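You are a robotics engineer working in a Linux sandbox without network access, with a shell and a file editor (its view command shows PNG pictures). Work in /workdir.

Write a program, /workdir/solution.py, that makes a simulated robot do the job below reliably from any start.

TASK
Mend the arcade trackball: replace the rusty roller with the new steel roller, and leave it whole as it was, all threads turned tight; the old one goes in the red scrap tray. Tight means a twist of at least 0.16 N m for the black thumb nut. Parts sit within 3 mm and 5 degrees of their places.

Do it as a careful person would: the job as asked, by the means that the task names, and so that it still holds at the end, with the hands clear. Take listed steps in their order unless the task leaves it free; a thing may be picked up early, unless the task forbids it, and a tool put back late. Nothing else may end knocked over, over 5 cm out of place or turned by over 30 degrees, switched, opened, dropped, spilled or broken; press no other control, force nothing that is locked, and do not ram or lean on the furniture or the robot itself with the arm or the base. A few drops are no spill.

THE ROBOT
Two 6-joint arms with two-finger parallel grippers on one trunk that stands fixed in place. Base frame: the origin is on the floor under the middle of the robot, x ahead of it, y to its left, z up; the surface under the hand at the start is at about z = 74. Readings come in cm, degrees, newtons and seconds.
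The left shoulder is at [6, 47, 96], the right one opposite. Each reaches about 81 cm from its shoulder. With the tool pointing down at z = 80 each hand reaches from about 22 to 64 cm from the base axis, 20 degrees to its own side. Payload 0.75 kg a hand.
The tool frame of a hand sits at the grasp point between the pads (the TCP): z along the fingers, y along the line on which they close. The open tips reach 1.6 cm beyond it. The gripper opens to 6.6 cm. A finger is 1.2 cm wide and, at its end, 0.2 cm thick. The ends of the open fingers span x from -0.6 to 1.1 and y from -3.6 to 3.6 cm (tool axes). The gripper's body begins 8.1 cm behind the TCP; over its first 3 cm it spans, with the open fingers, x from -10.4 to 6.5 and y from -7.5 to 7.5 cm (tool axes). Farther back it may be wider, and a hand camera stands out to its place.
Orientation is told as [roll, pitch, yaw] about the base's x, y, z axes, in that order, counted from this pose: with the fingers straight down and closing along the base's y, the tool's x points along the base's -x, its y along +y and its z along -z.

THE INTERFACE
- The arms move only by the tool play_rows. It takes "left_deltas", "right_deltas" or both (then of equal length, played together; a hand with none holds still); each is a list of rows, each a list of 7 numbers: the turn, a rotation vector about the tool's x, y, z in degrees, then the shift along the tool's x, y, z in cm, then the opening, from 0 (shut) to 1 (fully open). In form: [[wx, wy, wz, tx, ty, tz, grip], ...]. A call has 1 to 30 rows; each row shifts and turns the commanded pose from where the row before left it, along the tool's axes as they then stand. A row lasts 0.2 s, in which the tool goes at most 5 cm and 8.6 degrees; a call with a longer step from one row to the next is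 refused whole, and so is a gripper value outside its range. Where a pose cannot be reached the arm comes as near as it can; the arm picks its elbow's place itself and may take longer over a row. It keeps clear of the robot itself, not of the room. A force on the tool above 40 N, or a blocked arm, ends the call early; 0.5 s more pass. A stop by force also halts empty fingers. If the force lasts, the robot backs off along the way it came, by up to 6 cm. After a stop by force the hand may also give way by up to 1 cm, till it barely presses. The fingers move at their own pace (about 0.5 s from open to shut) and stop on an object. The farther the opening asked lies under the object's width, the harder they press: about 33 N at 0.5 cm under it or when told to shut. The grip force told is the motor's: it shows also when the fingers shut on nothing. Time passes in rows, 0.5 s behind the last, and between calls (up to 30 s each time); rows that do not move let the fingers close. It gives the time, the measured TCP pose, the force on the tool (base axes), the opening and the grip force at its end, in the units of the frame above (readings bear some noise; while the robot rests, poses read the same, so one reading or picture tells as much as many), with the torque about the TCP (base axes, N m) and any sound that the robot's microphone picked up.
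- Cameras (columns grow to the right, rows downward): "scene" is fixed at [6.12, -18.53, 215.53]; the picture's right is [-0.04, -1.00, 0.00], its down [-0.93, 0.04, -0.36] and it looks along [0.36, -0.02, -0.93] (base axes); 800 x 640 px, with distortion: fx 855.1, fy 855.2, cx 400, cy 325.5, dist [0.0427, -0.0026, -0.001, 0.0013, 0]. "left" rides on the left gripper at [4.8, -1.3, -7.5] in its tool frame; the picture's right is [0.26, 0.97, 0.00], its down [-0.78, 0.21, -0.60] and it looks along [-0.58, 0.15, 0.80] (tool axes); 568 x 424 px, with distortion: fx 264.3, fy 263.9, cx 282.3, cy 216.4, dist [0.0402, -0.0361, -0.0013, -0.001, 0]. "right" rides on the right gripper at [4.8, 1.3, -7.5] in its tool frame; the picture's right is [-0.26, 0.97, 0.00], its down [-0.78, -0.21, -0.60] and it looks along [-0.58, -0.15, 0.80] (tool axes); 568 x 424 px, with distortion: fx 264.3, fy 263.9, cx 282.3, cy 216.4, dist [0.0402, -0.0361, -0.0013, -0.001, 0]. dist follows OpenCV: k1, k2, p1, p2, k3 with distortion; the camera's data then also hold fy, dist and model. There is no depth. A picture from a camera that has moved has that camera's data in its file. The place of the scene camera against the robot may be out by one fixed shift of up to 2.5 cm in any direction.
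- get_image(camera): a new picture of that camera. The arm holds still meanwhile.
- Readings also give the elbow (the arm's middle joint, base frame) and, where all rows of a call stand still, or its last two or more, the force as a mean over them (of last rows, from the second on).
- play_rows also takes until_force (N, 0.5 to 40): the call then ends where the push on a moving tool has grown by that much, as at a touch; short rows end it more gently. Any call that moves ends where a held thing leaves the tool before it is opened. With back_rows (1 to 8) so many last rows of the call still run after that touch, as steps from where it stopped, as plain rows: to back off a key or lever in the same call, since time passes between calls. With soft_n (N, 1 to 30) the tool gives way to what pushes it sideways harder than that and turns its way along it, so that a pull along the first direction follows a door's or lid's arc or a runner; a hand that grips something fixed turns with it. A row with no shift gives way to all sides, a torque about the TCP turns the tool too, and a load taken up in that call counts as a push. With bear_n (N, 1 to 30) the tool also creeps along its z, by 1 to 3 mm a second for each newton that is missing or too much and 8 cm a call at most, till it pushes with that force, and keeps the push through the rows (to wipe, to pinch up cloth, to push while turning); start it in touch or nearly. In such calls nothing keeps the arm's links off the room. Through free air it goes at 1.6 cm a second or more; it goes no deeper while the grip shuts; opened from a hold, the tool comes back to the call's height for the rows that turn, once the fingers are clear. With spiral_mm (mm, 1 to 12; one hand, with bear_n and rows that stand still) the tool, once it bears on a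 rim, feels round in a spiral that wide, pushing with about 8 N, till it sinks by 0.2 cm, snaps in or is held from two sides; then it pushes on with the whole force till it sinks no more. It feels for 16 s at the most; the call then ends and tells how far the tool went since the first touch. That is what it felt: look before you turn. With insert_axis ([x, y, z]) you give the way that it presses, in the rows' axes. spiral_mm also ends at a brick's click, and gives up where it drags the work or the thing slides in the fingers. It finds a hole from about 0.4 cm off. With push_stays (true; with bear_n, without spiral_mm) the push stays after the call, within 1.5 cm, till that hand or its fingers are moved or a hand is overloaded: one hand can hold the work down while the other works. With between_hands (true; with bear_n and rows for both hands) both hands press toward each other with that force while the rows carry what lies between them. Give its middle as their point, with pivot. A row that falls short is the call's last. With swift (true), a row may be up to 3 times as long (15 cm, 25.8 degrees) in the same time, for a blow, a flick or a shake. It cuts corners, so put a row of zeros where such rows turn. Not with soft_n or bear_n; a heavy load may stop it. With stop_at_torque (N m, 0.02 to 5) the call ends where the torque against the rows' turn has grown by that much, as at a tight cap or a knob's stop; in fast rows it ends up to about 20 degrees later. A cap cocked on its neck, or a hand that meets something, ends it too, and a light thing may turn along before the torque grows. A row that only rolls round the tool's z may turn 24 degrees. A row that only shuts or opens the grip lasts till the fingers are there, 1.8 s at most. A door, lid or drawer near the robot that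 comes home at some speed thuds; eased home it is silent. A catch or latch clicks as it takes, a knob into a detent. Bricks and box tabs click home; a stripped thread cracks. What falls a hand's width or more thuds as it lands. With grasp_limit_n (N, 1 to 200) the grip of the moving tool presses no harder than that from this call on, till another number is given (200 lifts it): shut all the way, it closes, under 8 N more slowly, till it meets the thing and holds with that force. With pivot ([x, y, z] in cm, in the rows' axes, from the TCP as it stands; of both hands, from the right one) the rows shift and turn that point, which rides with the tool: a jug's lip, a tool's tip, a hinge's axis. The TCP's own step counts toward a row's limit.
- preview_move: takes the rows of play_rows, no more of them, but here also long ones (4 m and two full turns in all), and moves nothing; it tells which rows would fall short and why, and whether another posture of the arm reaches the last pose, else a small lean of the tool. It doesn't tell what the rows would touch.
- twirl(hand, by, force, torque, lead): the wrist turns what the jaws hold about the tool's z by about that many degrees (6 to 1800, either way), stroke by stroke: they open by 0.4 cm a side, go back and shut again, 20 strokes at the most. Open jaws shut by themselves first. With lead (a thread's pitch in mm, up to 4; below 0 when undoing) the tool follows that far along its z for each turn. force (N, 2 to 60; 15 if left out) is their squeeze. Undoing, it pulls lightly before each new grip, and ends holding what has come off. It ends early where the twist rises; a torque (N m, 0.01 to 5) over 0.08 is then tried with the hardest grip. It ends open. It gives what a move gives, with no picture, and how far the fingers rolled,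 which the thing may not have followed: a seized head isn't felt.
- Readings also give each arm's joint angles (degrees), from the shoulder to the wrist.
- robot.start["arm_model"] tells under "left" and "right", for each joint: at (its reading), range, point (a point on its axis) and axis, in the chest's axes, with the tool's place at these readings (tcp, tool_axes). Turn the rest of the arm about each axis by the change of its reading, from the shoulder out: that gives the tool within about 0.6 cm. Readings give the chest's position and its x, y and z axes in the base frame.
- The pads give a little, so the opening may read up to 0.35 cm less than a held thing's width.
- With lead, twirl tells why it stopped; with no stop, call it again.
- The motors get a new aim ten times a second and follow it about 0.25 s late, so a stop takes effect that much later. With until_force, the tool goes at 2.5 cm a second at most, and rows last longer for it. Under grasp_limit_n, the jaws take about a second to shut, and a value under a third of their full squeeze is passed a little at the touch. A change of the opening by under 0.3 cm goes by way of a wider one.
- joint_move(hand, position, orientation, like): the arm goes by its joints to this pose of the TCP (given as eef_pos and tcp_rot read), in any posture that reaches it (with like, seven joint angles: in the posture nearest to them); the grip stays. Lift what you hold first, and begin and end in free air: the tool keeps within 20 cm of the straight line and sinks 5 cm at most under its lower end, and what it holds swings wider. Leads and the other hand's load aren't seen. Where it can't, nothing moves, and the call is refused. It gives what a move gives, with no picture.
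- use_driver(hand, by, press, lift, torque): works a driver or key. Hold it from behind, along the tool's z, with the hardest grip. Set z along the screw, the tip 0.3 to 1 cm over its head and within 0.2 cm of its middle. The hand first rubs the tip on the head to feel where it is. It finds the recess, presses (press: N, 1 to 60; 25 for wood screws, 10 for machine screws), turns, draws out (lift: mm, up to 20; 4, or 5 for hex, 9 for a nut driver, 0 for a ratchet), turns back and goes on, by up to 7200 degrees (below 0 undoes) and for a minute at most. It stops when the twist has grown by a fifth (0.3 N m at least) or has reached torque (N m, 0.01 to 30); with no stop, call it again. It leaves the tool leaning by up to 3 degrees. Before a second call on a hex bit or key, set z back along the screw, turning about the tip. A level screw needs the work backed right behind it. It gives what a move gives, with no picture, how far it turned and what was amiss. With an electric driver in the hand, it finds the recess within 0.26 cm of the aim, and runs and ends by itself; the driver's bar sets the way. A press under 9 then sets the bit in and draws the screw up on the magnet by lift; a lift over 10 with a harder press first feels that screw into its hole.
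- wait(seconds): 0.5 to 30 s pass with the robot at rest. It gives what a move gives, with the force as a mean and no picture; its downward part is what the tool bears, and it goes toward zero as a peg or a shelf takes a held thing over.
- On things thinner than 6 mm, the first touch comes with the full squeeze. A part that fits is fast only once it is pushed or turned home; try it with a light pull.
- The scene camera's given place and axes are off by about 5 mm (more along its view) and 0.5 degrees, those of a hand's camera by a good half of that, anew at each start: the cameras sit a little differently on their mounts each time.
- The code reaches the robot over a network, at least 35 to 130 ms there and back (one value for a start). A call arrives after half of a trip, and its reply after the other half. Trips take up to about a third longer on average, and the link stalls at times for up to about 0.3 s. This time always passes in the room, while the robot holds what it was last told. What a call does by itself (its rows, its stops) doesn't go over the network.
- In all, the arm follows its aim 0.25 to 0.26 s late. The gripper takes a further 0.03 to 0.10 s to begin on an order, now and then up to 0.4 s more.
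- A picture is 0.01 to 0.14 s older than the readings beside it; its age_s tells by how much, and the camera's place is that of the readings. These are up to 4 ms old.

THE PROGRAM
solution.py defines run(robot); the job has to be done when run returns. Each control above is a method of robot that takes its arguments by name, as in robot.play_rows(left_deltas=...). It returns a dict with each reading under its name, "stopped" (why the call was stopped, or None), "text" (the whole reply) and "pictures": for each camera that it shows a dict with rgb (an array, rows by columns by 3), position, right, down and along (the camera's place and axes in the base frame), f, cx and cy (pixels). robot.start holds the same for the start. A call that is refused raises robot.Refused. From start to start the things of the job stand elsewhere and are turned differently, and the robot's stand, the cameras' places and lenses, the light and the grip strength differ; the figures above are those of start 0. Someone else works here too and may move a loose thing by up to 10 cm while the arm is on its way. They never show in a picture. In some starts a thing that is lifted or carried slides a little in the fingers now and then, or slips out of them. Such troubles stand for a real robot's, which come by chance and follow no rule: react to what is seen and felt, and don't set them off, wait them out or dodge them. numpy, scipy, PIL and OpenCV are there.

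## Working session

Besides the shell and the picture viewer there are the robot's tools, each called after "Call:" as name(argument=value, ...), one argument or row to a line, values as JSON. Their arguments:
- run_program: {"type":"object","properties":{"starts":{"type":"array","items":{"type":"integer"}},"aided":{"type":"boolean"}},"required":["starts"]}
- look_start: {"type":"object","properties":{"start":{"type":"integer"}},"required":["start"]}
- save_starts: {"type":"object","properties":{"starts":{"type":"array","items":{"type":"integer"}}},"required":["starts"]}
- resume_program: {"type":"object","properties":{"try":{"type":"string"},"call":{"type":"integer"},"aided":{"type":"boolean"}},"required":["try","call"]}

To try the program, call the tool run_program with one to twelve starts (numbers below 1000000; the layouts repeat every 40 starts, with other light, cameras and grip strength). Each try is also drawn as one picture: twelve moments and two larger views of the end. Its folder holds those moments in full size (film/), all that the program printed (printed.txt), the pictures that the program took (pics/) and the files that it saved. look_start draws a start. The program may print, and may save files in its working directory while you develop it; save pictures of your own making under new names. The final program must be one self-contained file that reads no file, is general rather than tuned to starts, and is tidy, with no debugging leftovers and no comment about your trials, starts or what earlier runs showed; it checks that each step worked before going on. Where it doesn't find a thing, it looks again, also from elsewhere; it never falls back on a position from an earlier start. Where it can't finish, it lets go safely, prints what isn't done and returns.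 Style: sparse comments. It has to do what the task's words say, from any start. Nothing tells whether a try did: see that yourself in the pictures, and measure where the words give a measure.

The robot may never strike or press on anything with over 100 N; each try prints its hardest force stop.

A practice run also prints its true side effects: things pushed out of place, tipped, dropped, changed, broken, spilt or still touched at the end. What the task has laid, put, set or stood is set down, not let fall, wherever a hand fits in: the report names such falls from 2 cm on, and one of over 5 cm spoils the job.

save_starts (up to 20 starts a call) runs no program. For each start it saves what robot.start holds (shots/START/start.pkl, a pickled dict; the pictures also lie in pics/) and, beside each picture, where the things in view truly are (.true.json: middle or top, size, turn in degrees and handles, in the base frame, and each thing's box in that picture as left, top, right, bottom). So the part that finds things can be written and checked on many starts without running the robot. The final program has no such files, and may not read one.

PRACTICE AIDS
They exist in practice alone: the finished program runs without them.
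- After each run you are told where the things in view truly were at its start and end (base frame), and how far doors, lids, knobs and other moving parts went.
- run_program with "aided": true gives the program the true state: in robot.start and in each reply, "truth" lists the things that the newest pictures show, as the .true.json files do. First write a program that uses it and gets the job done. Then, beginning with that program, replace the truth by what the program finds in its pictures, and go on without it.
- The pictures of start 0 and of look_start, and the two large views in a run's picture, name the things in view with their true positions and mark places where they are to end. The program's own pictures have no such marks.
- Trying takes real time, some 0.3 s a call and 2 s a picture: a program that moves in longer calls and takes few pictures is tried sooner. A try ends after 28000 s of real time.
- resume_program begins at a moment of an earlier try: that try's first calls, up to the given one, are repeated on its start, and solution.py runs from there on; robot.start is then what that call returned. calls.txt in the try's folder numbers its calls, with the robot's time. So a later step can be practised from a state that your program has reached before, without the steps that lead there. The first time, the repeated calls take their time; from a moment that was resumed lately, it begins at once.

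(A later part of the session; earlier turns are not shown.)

View /workdir/pics/m.png

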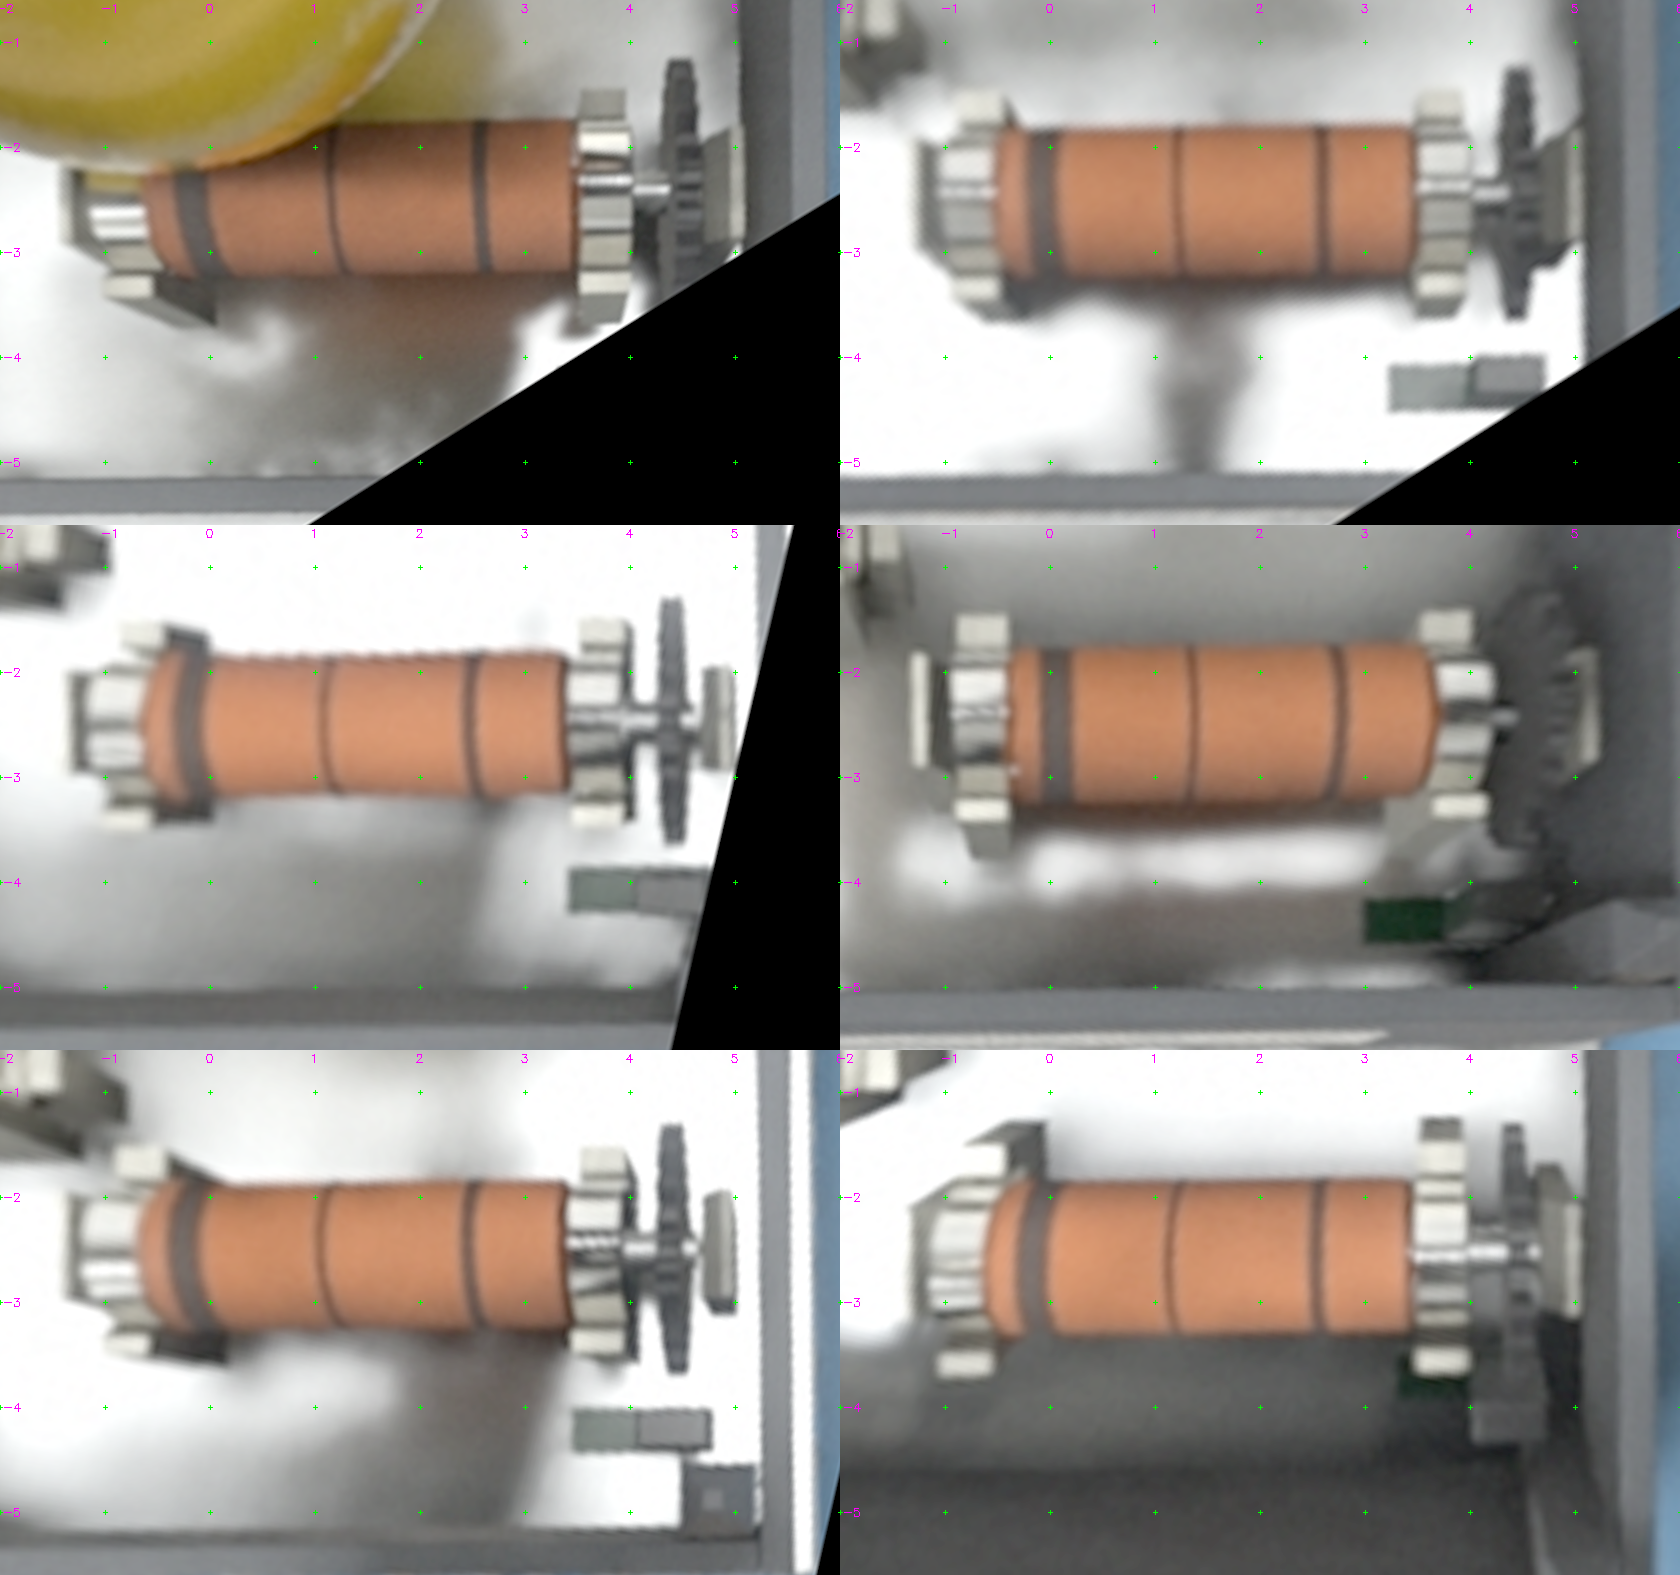

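View /workdir/pics/m1.png

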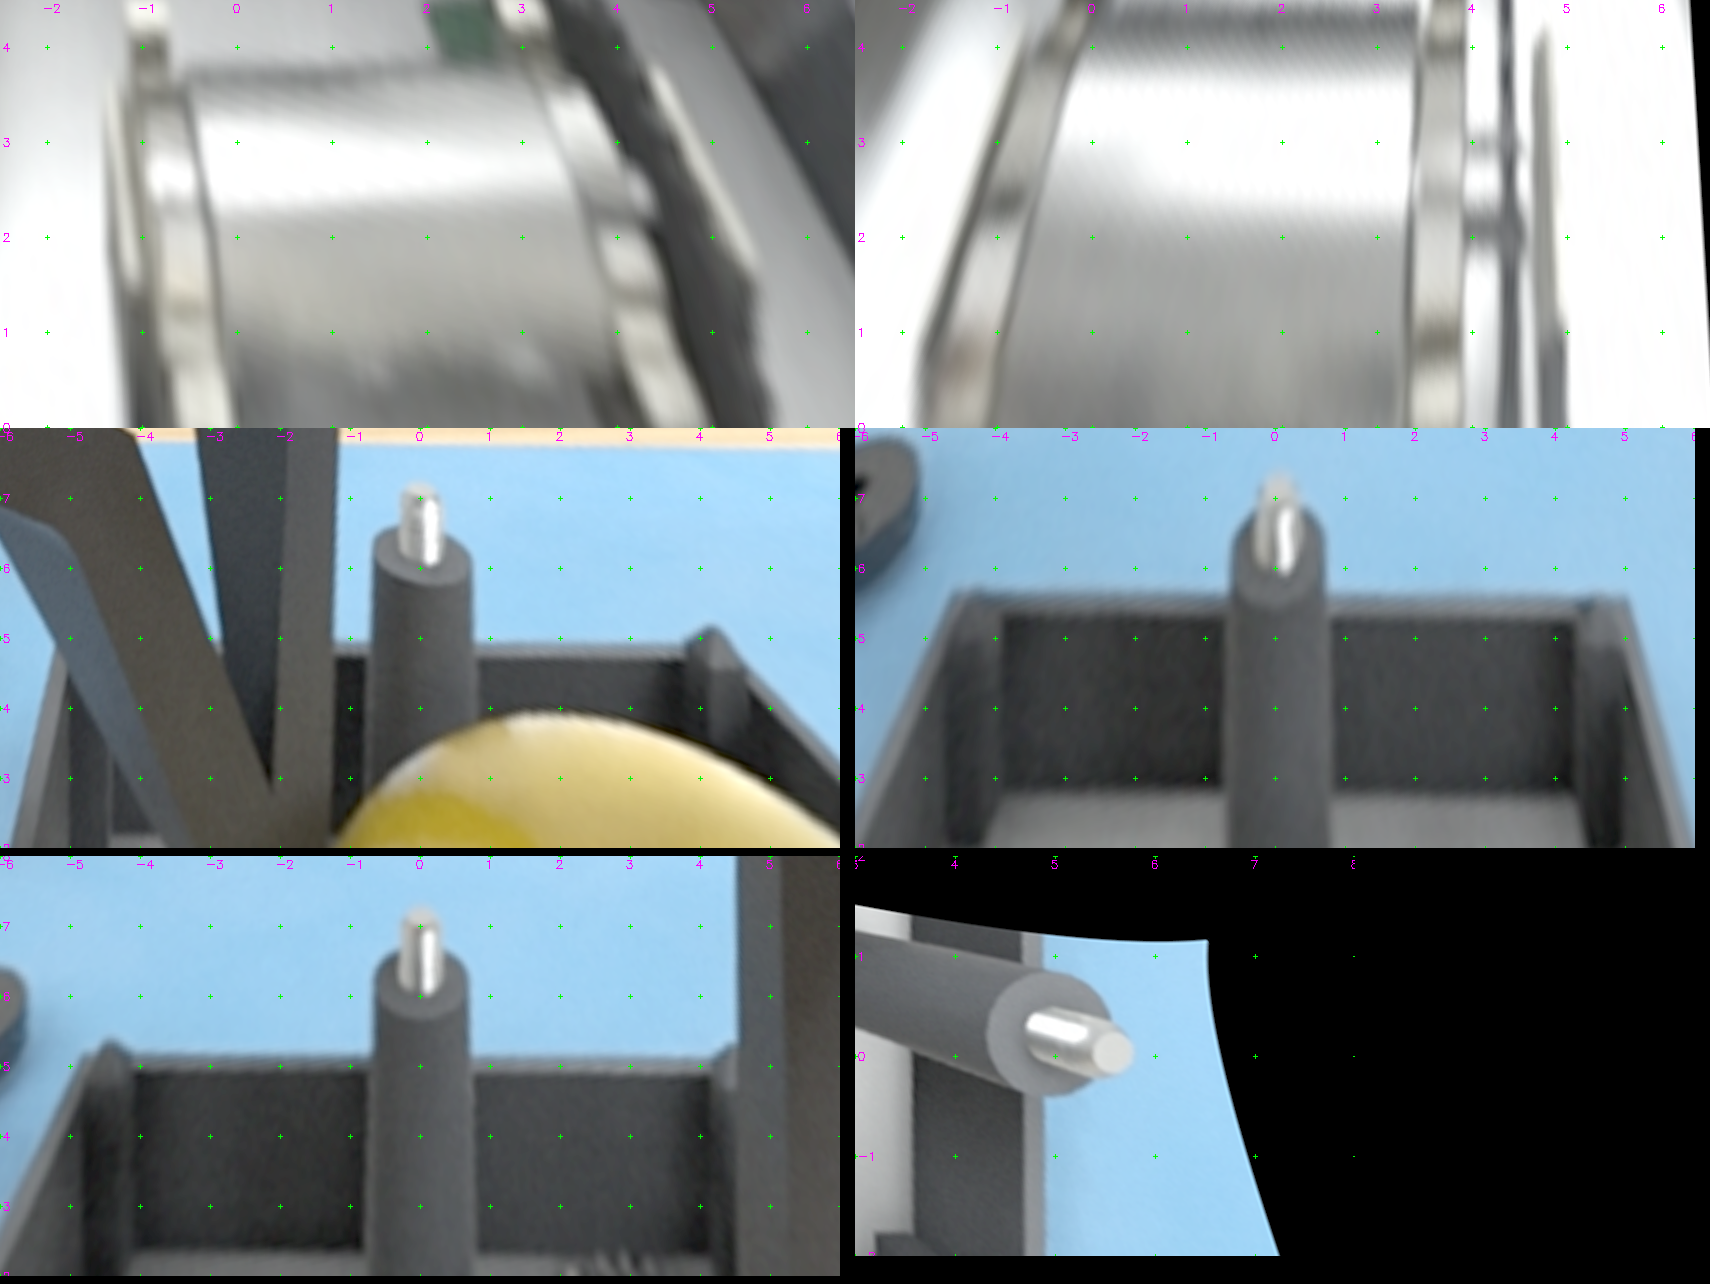

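```bash
cd /workdir && ls . src dev runs && wc -l src/* dev/*.py
```

```text
.:
dev
pics
runs
shots
solution.py
src
start0

dev:
a3.py
a4.py
a5.py
a6.py
base0.py
col1.py
cov1.pkl
cov1.py
dbg.py
e1.py
e2.py
e3.py
fing.pkl
fing1.py
fing2.py
h1.py
id1.py
kin1.py
kin2.py
kin3.py
kin4.py
m1.py
m2.py
m3.py
m4.py
m5.py
m6.py
m7.py
m8.py
m9.py
mk.py
mont.py
mount.pkl
o.py
t1.py
ts.py
v0.py

runs:
003_start1
004_start1
004_start2
004_start5
005_start1
006_start17
007_start17
008_start17
009_start17
010_start1
011_start1
011_start10
012_start1
013_start1
013_start5
014_start1
015_start1
016_start1
017_start1
018_start10
019_start10
020_start1
021_start1
022_start1
023_start1

src:
a_geom.py
b_parts.py
c_vision.py
d_arm.py
  148 src/a_geom.py
   26 src/b_parts.py
  148 src/c_vision.py
  271 src/d_arm.py
   13 dev/a3.py
   18 dev/a4.py
    9 dev/a5.py
   14 dev/a6.py
   40 dev/base0.py
   16 dev/col1.py
   70 dev/cov1.py
   34 dev/dbg.py
   24 dev/e1.py
   34 dev/e2.py
   28 dev/e3.py
   23 dev/fing1.py
   59 dev/fing2.py
    5 dev/h1.py
   15 dev/id1.py
   31 dev/kin1.py
   22 dev/kin2.py
   21 dev/kin3.py
   22 dev/kin4.py
   16 dev/m1.py
   14 dev/m2.py
   18 dev/m3.py
   25 dev/m4.py
   34 dev/m5.py
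   22 dev/m6.py
   27 dev/m7.py
   39 dev/m8.py
   25 dev/m9.py
   17 dev/mk.py
   13 dev/mont.py
   44 dev/o.py
   62 dev/t1.py
    9 dev/ts.py
   45 dev/v0.py
 1501 total
```

```bash
cd /workdir && cat src/a_geom.py src/b_parts.py src/c_vision.py
```

```text
"""Replaces the rusty roller of the arcade trackball.

Lengths are in cm, angles in degrees. Poses are 4x4 matrices in the work frame: its origin lies
on the work board under the seated ball, x points to the stud and z up.
"""
import itertools

import cv2
import numpy as np
from scipy.spatial.transform import Rotation

inv = np.linalg.inv
norm = np.linalg.norm
X, Y, Z = np.eye(3)
HOME = np.eye(4)
FINGERS_DOWN = np.diag([-1.0, 1.0, -1.0])


class Stuck(Exception):
    """A step could not be done."""


# ---------------------------------------------------------------- geometry

def turn(vector):
    return cv2.Rodrigues(np.radians(np.asarray(vector, float)))[0]


def turn_of(R):
    return Rotation.from_matrix(R).as_rotvec(degrees=True)


def frame(point=(0, 0, 0), R=np.eye(3)):
    T = np.eye(4)
    T[:3, :3], T[:3, 3] = R, point
    return T


def flat(point, yaw=0.0):
    return frame(point, turn(Z * yaw))


def twist(six):
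    return frame(six[3:], turn(six[:3]))


def apply(T, points):
    return np.asarray(points, float) @ T[:3, :3].T + T[:3, 3]


def gap(goal, now):
    return np.r_[turn_of(goal[:3, :3] @ now[:3, :3].T), goal[:3, 3] - now[:3, 3]]


def raised(T, height):
    return frame(Z * height) @ T


def unit(vector):
    return vector / max(norm(vector), 1e-9)


def heading(vector):
    return np.degrees(np.arctan2(vector[1], vector[0]))


def wrap(angle):
    return (angle + 180) % 360 - 180


def swing(a, b):
    """The rotation vector that takes direction a to direction b."""
    axis = np.cross(a, b)
    return unit(axis) * np.degrees(np.arctan2(norm(axis), a @ b))


def ramp(value, low, high):
    return np.clip((value - low) / (high - low), 0, 1)


def robust_fit(residuals, x, sigma, scale, steps=3):
    """Reweighted Gauss-Newton with a zero-mean prior on x."""
    for _ in range(steps):
        r = residuals(x)
        J = np.array([(residuals(x + e) - r) / 1e-3 for e in np.eye(len(x)) * 1e-3])
        weight = 1 / (1 + (r / scale) ** 2) ** 2 / max(scale, 1) ** 2
        x = x - np.linalg.solve(J * weight @ J.T + np.diag(sigma ** -2.0), J @ (weight * r) + x / sigma ** 2)
    return x


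class Shape:
    """An axis-aligned box, cylinder or sphere; `rounded` names the axes in which it is round."""

    def __init__(self, colour, centre, half, rounded='', solid=True):
        self.colour, self.solid = colour, solid
        self.centre, self.half = np.array(centre, float), np.array(half, float)
        self.rounded = np.array([axis in rounded for axis in 'xyz'])

    def vertices(self, eye):
        angles = np.linspace(0, 2 * np.pi, 40, endpoint=False)
        circle = np.c_[np.cos(angles), np.sin(angles)]
        if self.rounded.all():
            sight = eye - self.centre
            near = min(self.half[0] / norm(sight), 0.99)
            rim = np.c_[circle * np.sqrt(1 - near ** 2), np.full(len(circle), near)]
            corners = rim @ turn(swing(Z, sight)).T
        elif self.rounded.any():
            corners = np.ones((len(circle), 3))
            corners[:, self.rounded] = circle
            corners = np.r_[corners, -corners]
        else:
            corners = np.array(list(itertools.product((-1, 1), repeat=3)))
        return self.centre + corners * self.half

    def hides(self, eye, points):
        half = np.maximum(self.half - 0.03, 0.01)
        start, way = (eye - self.centre) / half, (points - eye) / half + 1e-9
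        ends = np.sort([(-1 - start) / way, (1 - start) / way], axis=0)
        enter, leave = np.maximum(ends[0].max(1), 0), np.minimum(ends[1].min(1), 1)
        if self.rounded.any():
            start, way = start[self.rounded], way[:, self.rounded]
            a, b = (way ** 2).sum(1), way @ start
            root = np.sqrt(np.maximum(b ** 2 - a * (start @ start - 1), 0))
            enter, leave = np.maximum(enter, (-b - root) / a), np.minimum(leave, (-b + root) / a)
        return enter < leave

    def distance(self, points):
        """Signed distance of points from the surface."""
        local = points - self.centre
        beyond = (np.abs(local) - self.half)[:, ~self.rounded]
        if self.rounded.any():
            beyond = np.c_[beyond, norm(local[:, self.rounded], axis=1) - self.half[self.rounded][0]]
        return norm(np.maximum(beyond, 0), axis=1) + np.minimum(beyond.max(1), 0)


def box(colour, xs, ys, zs):
    limits = np.array([xs, ys, zs], float)
    return Shape(colour, limits.mean(1), np.abs(limits[:, 1] - limits[:, 0]) / 2)


def post(colour, x, y, radius, zs, solid=True):
    return Shape(colour, (x, y, np.mean(zs)), (radius, radius, (zs[1] - zs[0]) / 2), 'xy', solid)


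def shaft(colour, radius, xs):
    return Shape(colour, (np.mean(xs), 0, 0), ((xs[1] - xs[0]) / 2, radius, radius), 'yz')


# ---------------------------------------------------------------- the parts, each in its own frame

TABLE_Z = -0.8
BALL_RADIUS = 2.86
BOARD = box('blue', (-7.5, 22.5), (-40, 40), (TABLE_Z, 0))
BALL = [Shape('yellow', (0, 0, 0), [BALL_RADIUS] * 3, 'xyz')]
BARS = [box('orange', (-0.95, 2.55), (3.75 * side, 4.65 * side), (0, 1.48)) for side in (-1, 1)]
COVER = [box('cream', (-5.5, 7.2), (-5.5, 5.5), (-2.7, 0))] + BARS
NUT = [post('dark', 0, 0, 1.27, (-0.7, 0.7))]

BALL_SEAT = flat((0, 0, 4.8))
COVER_SEAT = flat((0, 0, 6.5))
NUT_SEAT = flat((5.6, 0, 7.2))

# Corners of the finger on the tool's +y side, with y counted from its pad.
TIP_FRONT, TIP_BACK = np.array([0.872, 0.012, 1.629]), np.array([-0.079, 0.003, 1.61])
TIP_OUTER = np.array([0.872, 0.246, 1.629])
ROOT_BACK, ROOT_OUTER = np.array([-2.489, 0.672, -5.0]), np.array([1.918, 2.412, -3.5])
FINGER = np.array([TIP_FRONT, TIP_BACK, TIP_OUTER, ROOT_OUTER, (-3.1, 0.8, -6.5), (1.9, 0.5, -3.5),
                   (2, 4.5, -6), (-3.1, 4.5, -6.5)])
KNUCKLE = np.array([(x, y, z) for x, z in ((1.9, -3.4), (2.6, -3.9), (3.0, -4.8), (2.6, -7.5), (-1, -7.5))
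                    for y in (0.45, 2.9)] + [(1.5, 4.5, -7.5)])
CAMERA_MOUNT = {'left': twist([-31.163, -23.965, 72.438, 4.82, -1.28, -7.46]),
                'right': twist([-25.679, -33.357, 100.808, 4.82, 1.28, -7.36])}


# ---------------------------------------------------------------- pictures

BOARD_TINT = (-0.42, -0.27)
# Soft colour classes of a = log(R/G), b = log(G/B) and v = log brightness against the board's.
COLOURS = {
    'blue': lambda a, b, v: ramp(-a - b, 0.3, 0.5),
    'yellow': lambda a, b, v: ramp(b - a, 0.4, 0.7),
    'orange': lambda a, b, v: ramp(np.minimum(a, b), 0.33, 0.45),
    'red': lambda a, b, v: ramp(a - b, 0.3, 0.55),
    'cream': lambda a, b, v: ramp(-abs(a - 0.02), -0.19, -0.1) * ramp(v, -0.8, -0.4) * ramp(-b, -0.6, -0.3),
    'dark': lambda a, b, v: ramp(-v, -0.1, 0.9),
}


class View:
    """A picture with its lens; T is the camera's pose."""

    def __init__(self, picture):
        self.lens = picture
        self.rgb = np.asarray(picture['rgb'])
        axes = np.c_[picture['right'], picture['down'], picture['along']]
        self.T = frame(picture['position'], turn(turn_of(axes)))
        self.blind = np.zeros(self.rgb.shape[:2], np.uint8)
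        self.smooth = cv2.GaussianBlur(self.rgb.astype(np.float32), (0, 0), 0.7)
        log = np.log(self.smooth + 8)
        a, b, v = log[..., 0] - log[..., 1], log[..., 1] - log[..., 2], log.mean(2)
        board = (a < -0.2) & (a + b < -0.3) & (b < -0.05) & (self.rgb.max(2) > 50)
        usual = [np.median(c[board]) for c in (a, b, v)] if board.sum() > 500 else (-0.38, -0.22, 4.8)
        self.tones = a - usual[0] + BOARD_TINT[0], b - usual[1] + BOARD_TINT[1], v - usual[2]
        self.classes = {}

    def colour(self, name):
        if name not in self.classes:
            self.classes[name] = COLOURS[name](*self.tones).astype(np.float32)
        return self.classes[name]

    def project(self, points, camera=None):
        camera = self.T if camera is None else camera
        local = (np.asarray(points, float) - camera[:3, 3]) @ camera[:3, :3]
        depth = np.maximum(local[..., 2], 0.05)
        x, y = local[..., 0] / depth, local[..., 1] / depth
        k1, k2, p1, p2 = self.lens.get('dist', np.zeros(5))[:4]
        u, v = np.clip(x, -1.5, 1.5), np.clip(y, -1.5, 1.5)
        r2 = np.minimum(x * x + y * y, 2.2)
        radial = 1 + r2 * (k1 + k2 * r2)
        x = x * radial + 2 * p1 * u * v + p2 * (r2 + 2 * u * u)
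        y = y * radial + 2 * p2 * u * v + p1 * (r2 + 2 * v * v)
        f = self.lens['f']
        return np.stack([f * x + self.lens['cx'], self.lens.get('fy', f) * y + self.lens['cy']], -1)

    def at_height(self, pixel, z):
        f = self.lens['f']
        K = np.array([[f, 0, self.lens['cx']], [0, self.lens.get('fy', f), self.lens['cy']], [0, 0, 1]])
        dist = np.array(self.lens.get('dist', np.zeros(5)), float)
        ray = self.T[:3, :3] @ np.r_[cv2.undistortPoints(np.array([[pixel]], float), K, dist).ravel(), 1]
        return self.T[:3, 3] + ray * (z - self.T[2, 3]) / ray[2]

    def pixels_per_cm(self, point):
        return self.lens['f'] / max((point - self.T[:3, 3]) @ self.T[:3, 2], 1)

    def shows(self, pixels):
        return sample(1 - self.blind, pixels) > 0

    def blobs(self, colour, least=6):
        """Centre and area of each patch of a colour, largest first."""
        _, _, stats, centres = cv2.connectedComponentsWithStats((self.colour(colour) > 0.5).astype(np.uint8))
        order = 1 + np.argsort(-stats[1:, 4])
        return [(centres[i], stats[i, 4]) for i in order if stats[i, 4] >= least]

    def outline(self, shapes, T, others=(), spacing=4.0):
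        """Visible silhouette points of a part (in its frame), their picture normals and colours."""
        eye = apply(inv(T), self.T[:3, 3])
        points, normals, colours = [], [], []
        for shape in shapes:
            if shape.colour is None:
                continue
            corners = shape.vertices(eye)
            pixels = self.project(apply(T, corners))
            hull = cv2.convexHull(pixels.astype(np.float32), returnPoints=False).ravel()
            after = np.roll(hull, -1)
            sides = pixels[after] - pixels[hull]
            length = np.maximum(norm(sides, axis=1), 1e-6)
            run = np.r_[0, np.cumsum(np.minimum(length, 60 * spacing))]
            at = np.interp(np.arange(spacing / 2, run[-1], spacing), run, np.arange(len(run)))
            side = np.minimum(at.astype(int), len(hull) - 1)
            share = (at - side)[:, None]
            points.append(corners[hull[side]] * (1 - share) + corners[after[side]] * share)
            normals.append((sides[:, ::-1] * [1, -1] / length[:, None])[side])
            colours += [shape.colour] * len(side)
        points, normals = np.vstack(points), np.vstack(normals)
        keep = self.sees(apply(T, points), [(shapes, T), *others])
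        return points[keep], normals[keep], np.array(colours)[keep]

    def sees(self, points, bodies):
        keep = self.shows(self.project(points))
        for shapes, T in bodies:
            eye, local = apply(inv(T), self.T[:3, 3]), apply(inv(T), points)
            for shape in shapes:
                if shape.solid:
                    keep &= ~shape.hides(eye, local)
        return keep

    def edges(self, shapes, T, reach, others=()):
        """Matches the outline to colour edges: points, pixels found, normals and how many were sought."""
        points, normals, colours = self.outline(shapes, T, others)
        steps = np.arange(-reach - 2.5, reach + 2.6, 0.5)
        pixels = self.project(apply(T, points))
        lines = pixels[:, None] + normals[:, None] * steps[:, None]
        inside = np.zeros(lines.shape[:2])
        for colour in set(colours):
            inside[colours == colour] = sample(self.colour(colour), lines[colours == colour])
        rgb = sample(self.smooth, lines)
        slope = norm(rgb[:, 3:-7] - rgb[:, 7:-3], axis=2)
        gate = ramp(inside[:, :-10] - inside[:, 10:], 0.05, 0.35) * self.shows(lines[:, 5:-5])
        steps = steps[5:-5]
        peak = (slope[:, 1:-1] >= slope[:, :-2]) & (slope[:, 1:-1] > slope[:, 2:]) & (slope[:, 1:-1] > 8)
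        merit = peak * (np.sqrt(slope) * gate * np.exp(-0.5 * (steps / reach) ** 2))[:, 1:-1]
        rows, best = np.arange(len(points)), merit.argmax(1)
        before, top, behind = (slope[rows, best + k] for k in range(3))
        offset = steps[best + 1] + 0.25 * (before - behind) / np.minimum(before - 2 * top + behind, -1e-6)
        found = merit[rows, best] > 1
        return points[found], (pixels + normals * offset[:, None])[found], normals[found], len(points)


def sample(image, pixels):
    """Values of an image at an array of pixels; zero outside it."""
    count = pixels.size // 2
    grid = np.zeros((count // 256 + 1, 256, 2), np.float32)
    grid.reshape(-1, 2)[:count] = np.clip(pixels.reshape(-1, 2), -9, 9000)
    values = cv2.remap(image, grid, None, cv2.INTER_LINEAR).reshape(-1, *image.shape[2:])
    return values[:count].reshape(pixels.shape[:-1] + image.shape[2:])


def fit_part(views, shapes, guess, sigma, reaches=(8, 5, 3, 2), others=()):
    """Refines a part's pose on its edges. Gives the pose and the share of its outline that fits."""
    def residuals(x):
        T = guess @ twist(x)
        return np.concatenate([((view.project(apply(T, points)) - pixels) * normals).sum(1)
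                               for view, (points, pixels, normals, _) in zip(views, matches)])

    x = np.zeros(6)
    for reach in reaches:
        matches = [view.edges(shapes, guess @ twist(x), reach, others) for view in views]
        x = robust_fit(residuals, x, np.array(sigma, float), reach / 2)
    sought = sum(match[3] for match in matches)
    return guess @ twist(x), (np.abs(residuals(x)) < 1.2).sum() / max(sought, 12)
```

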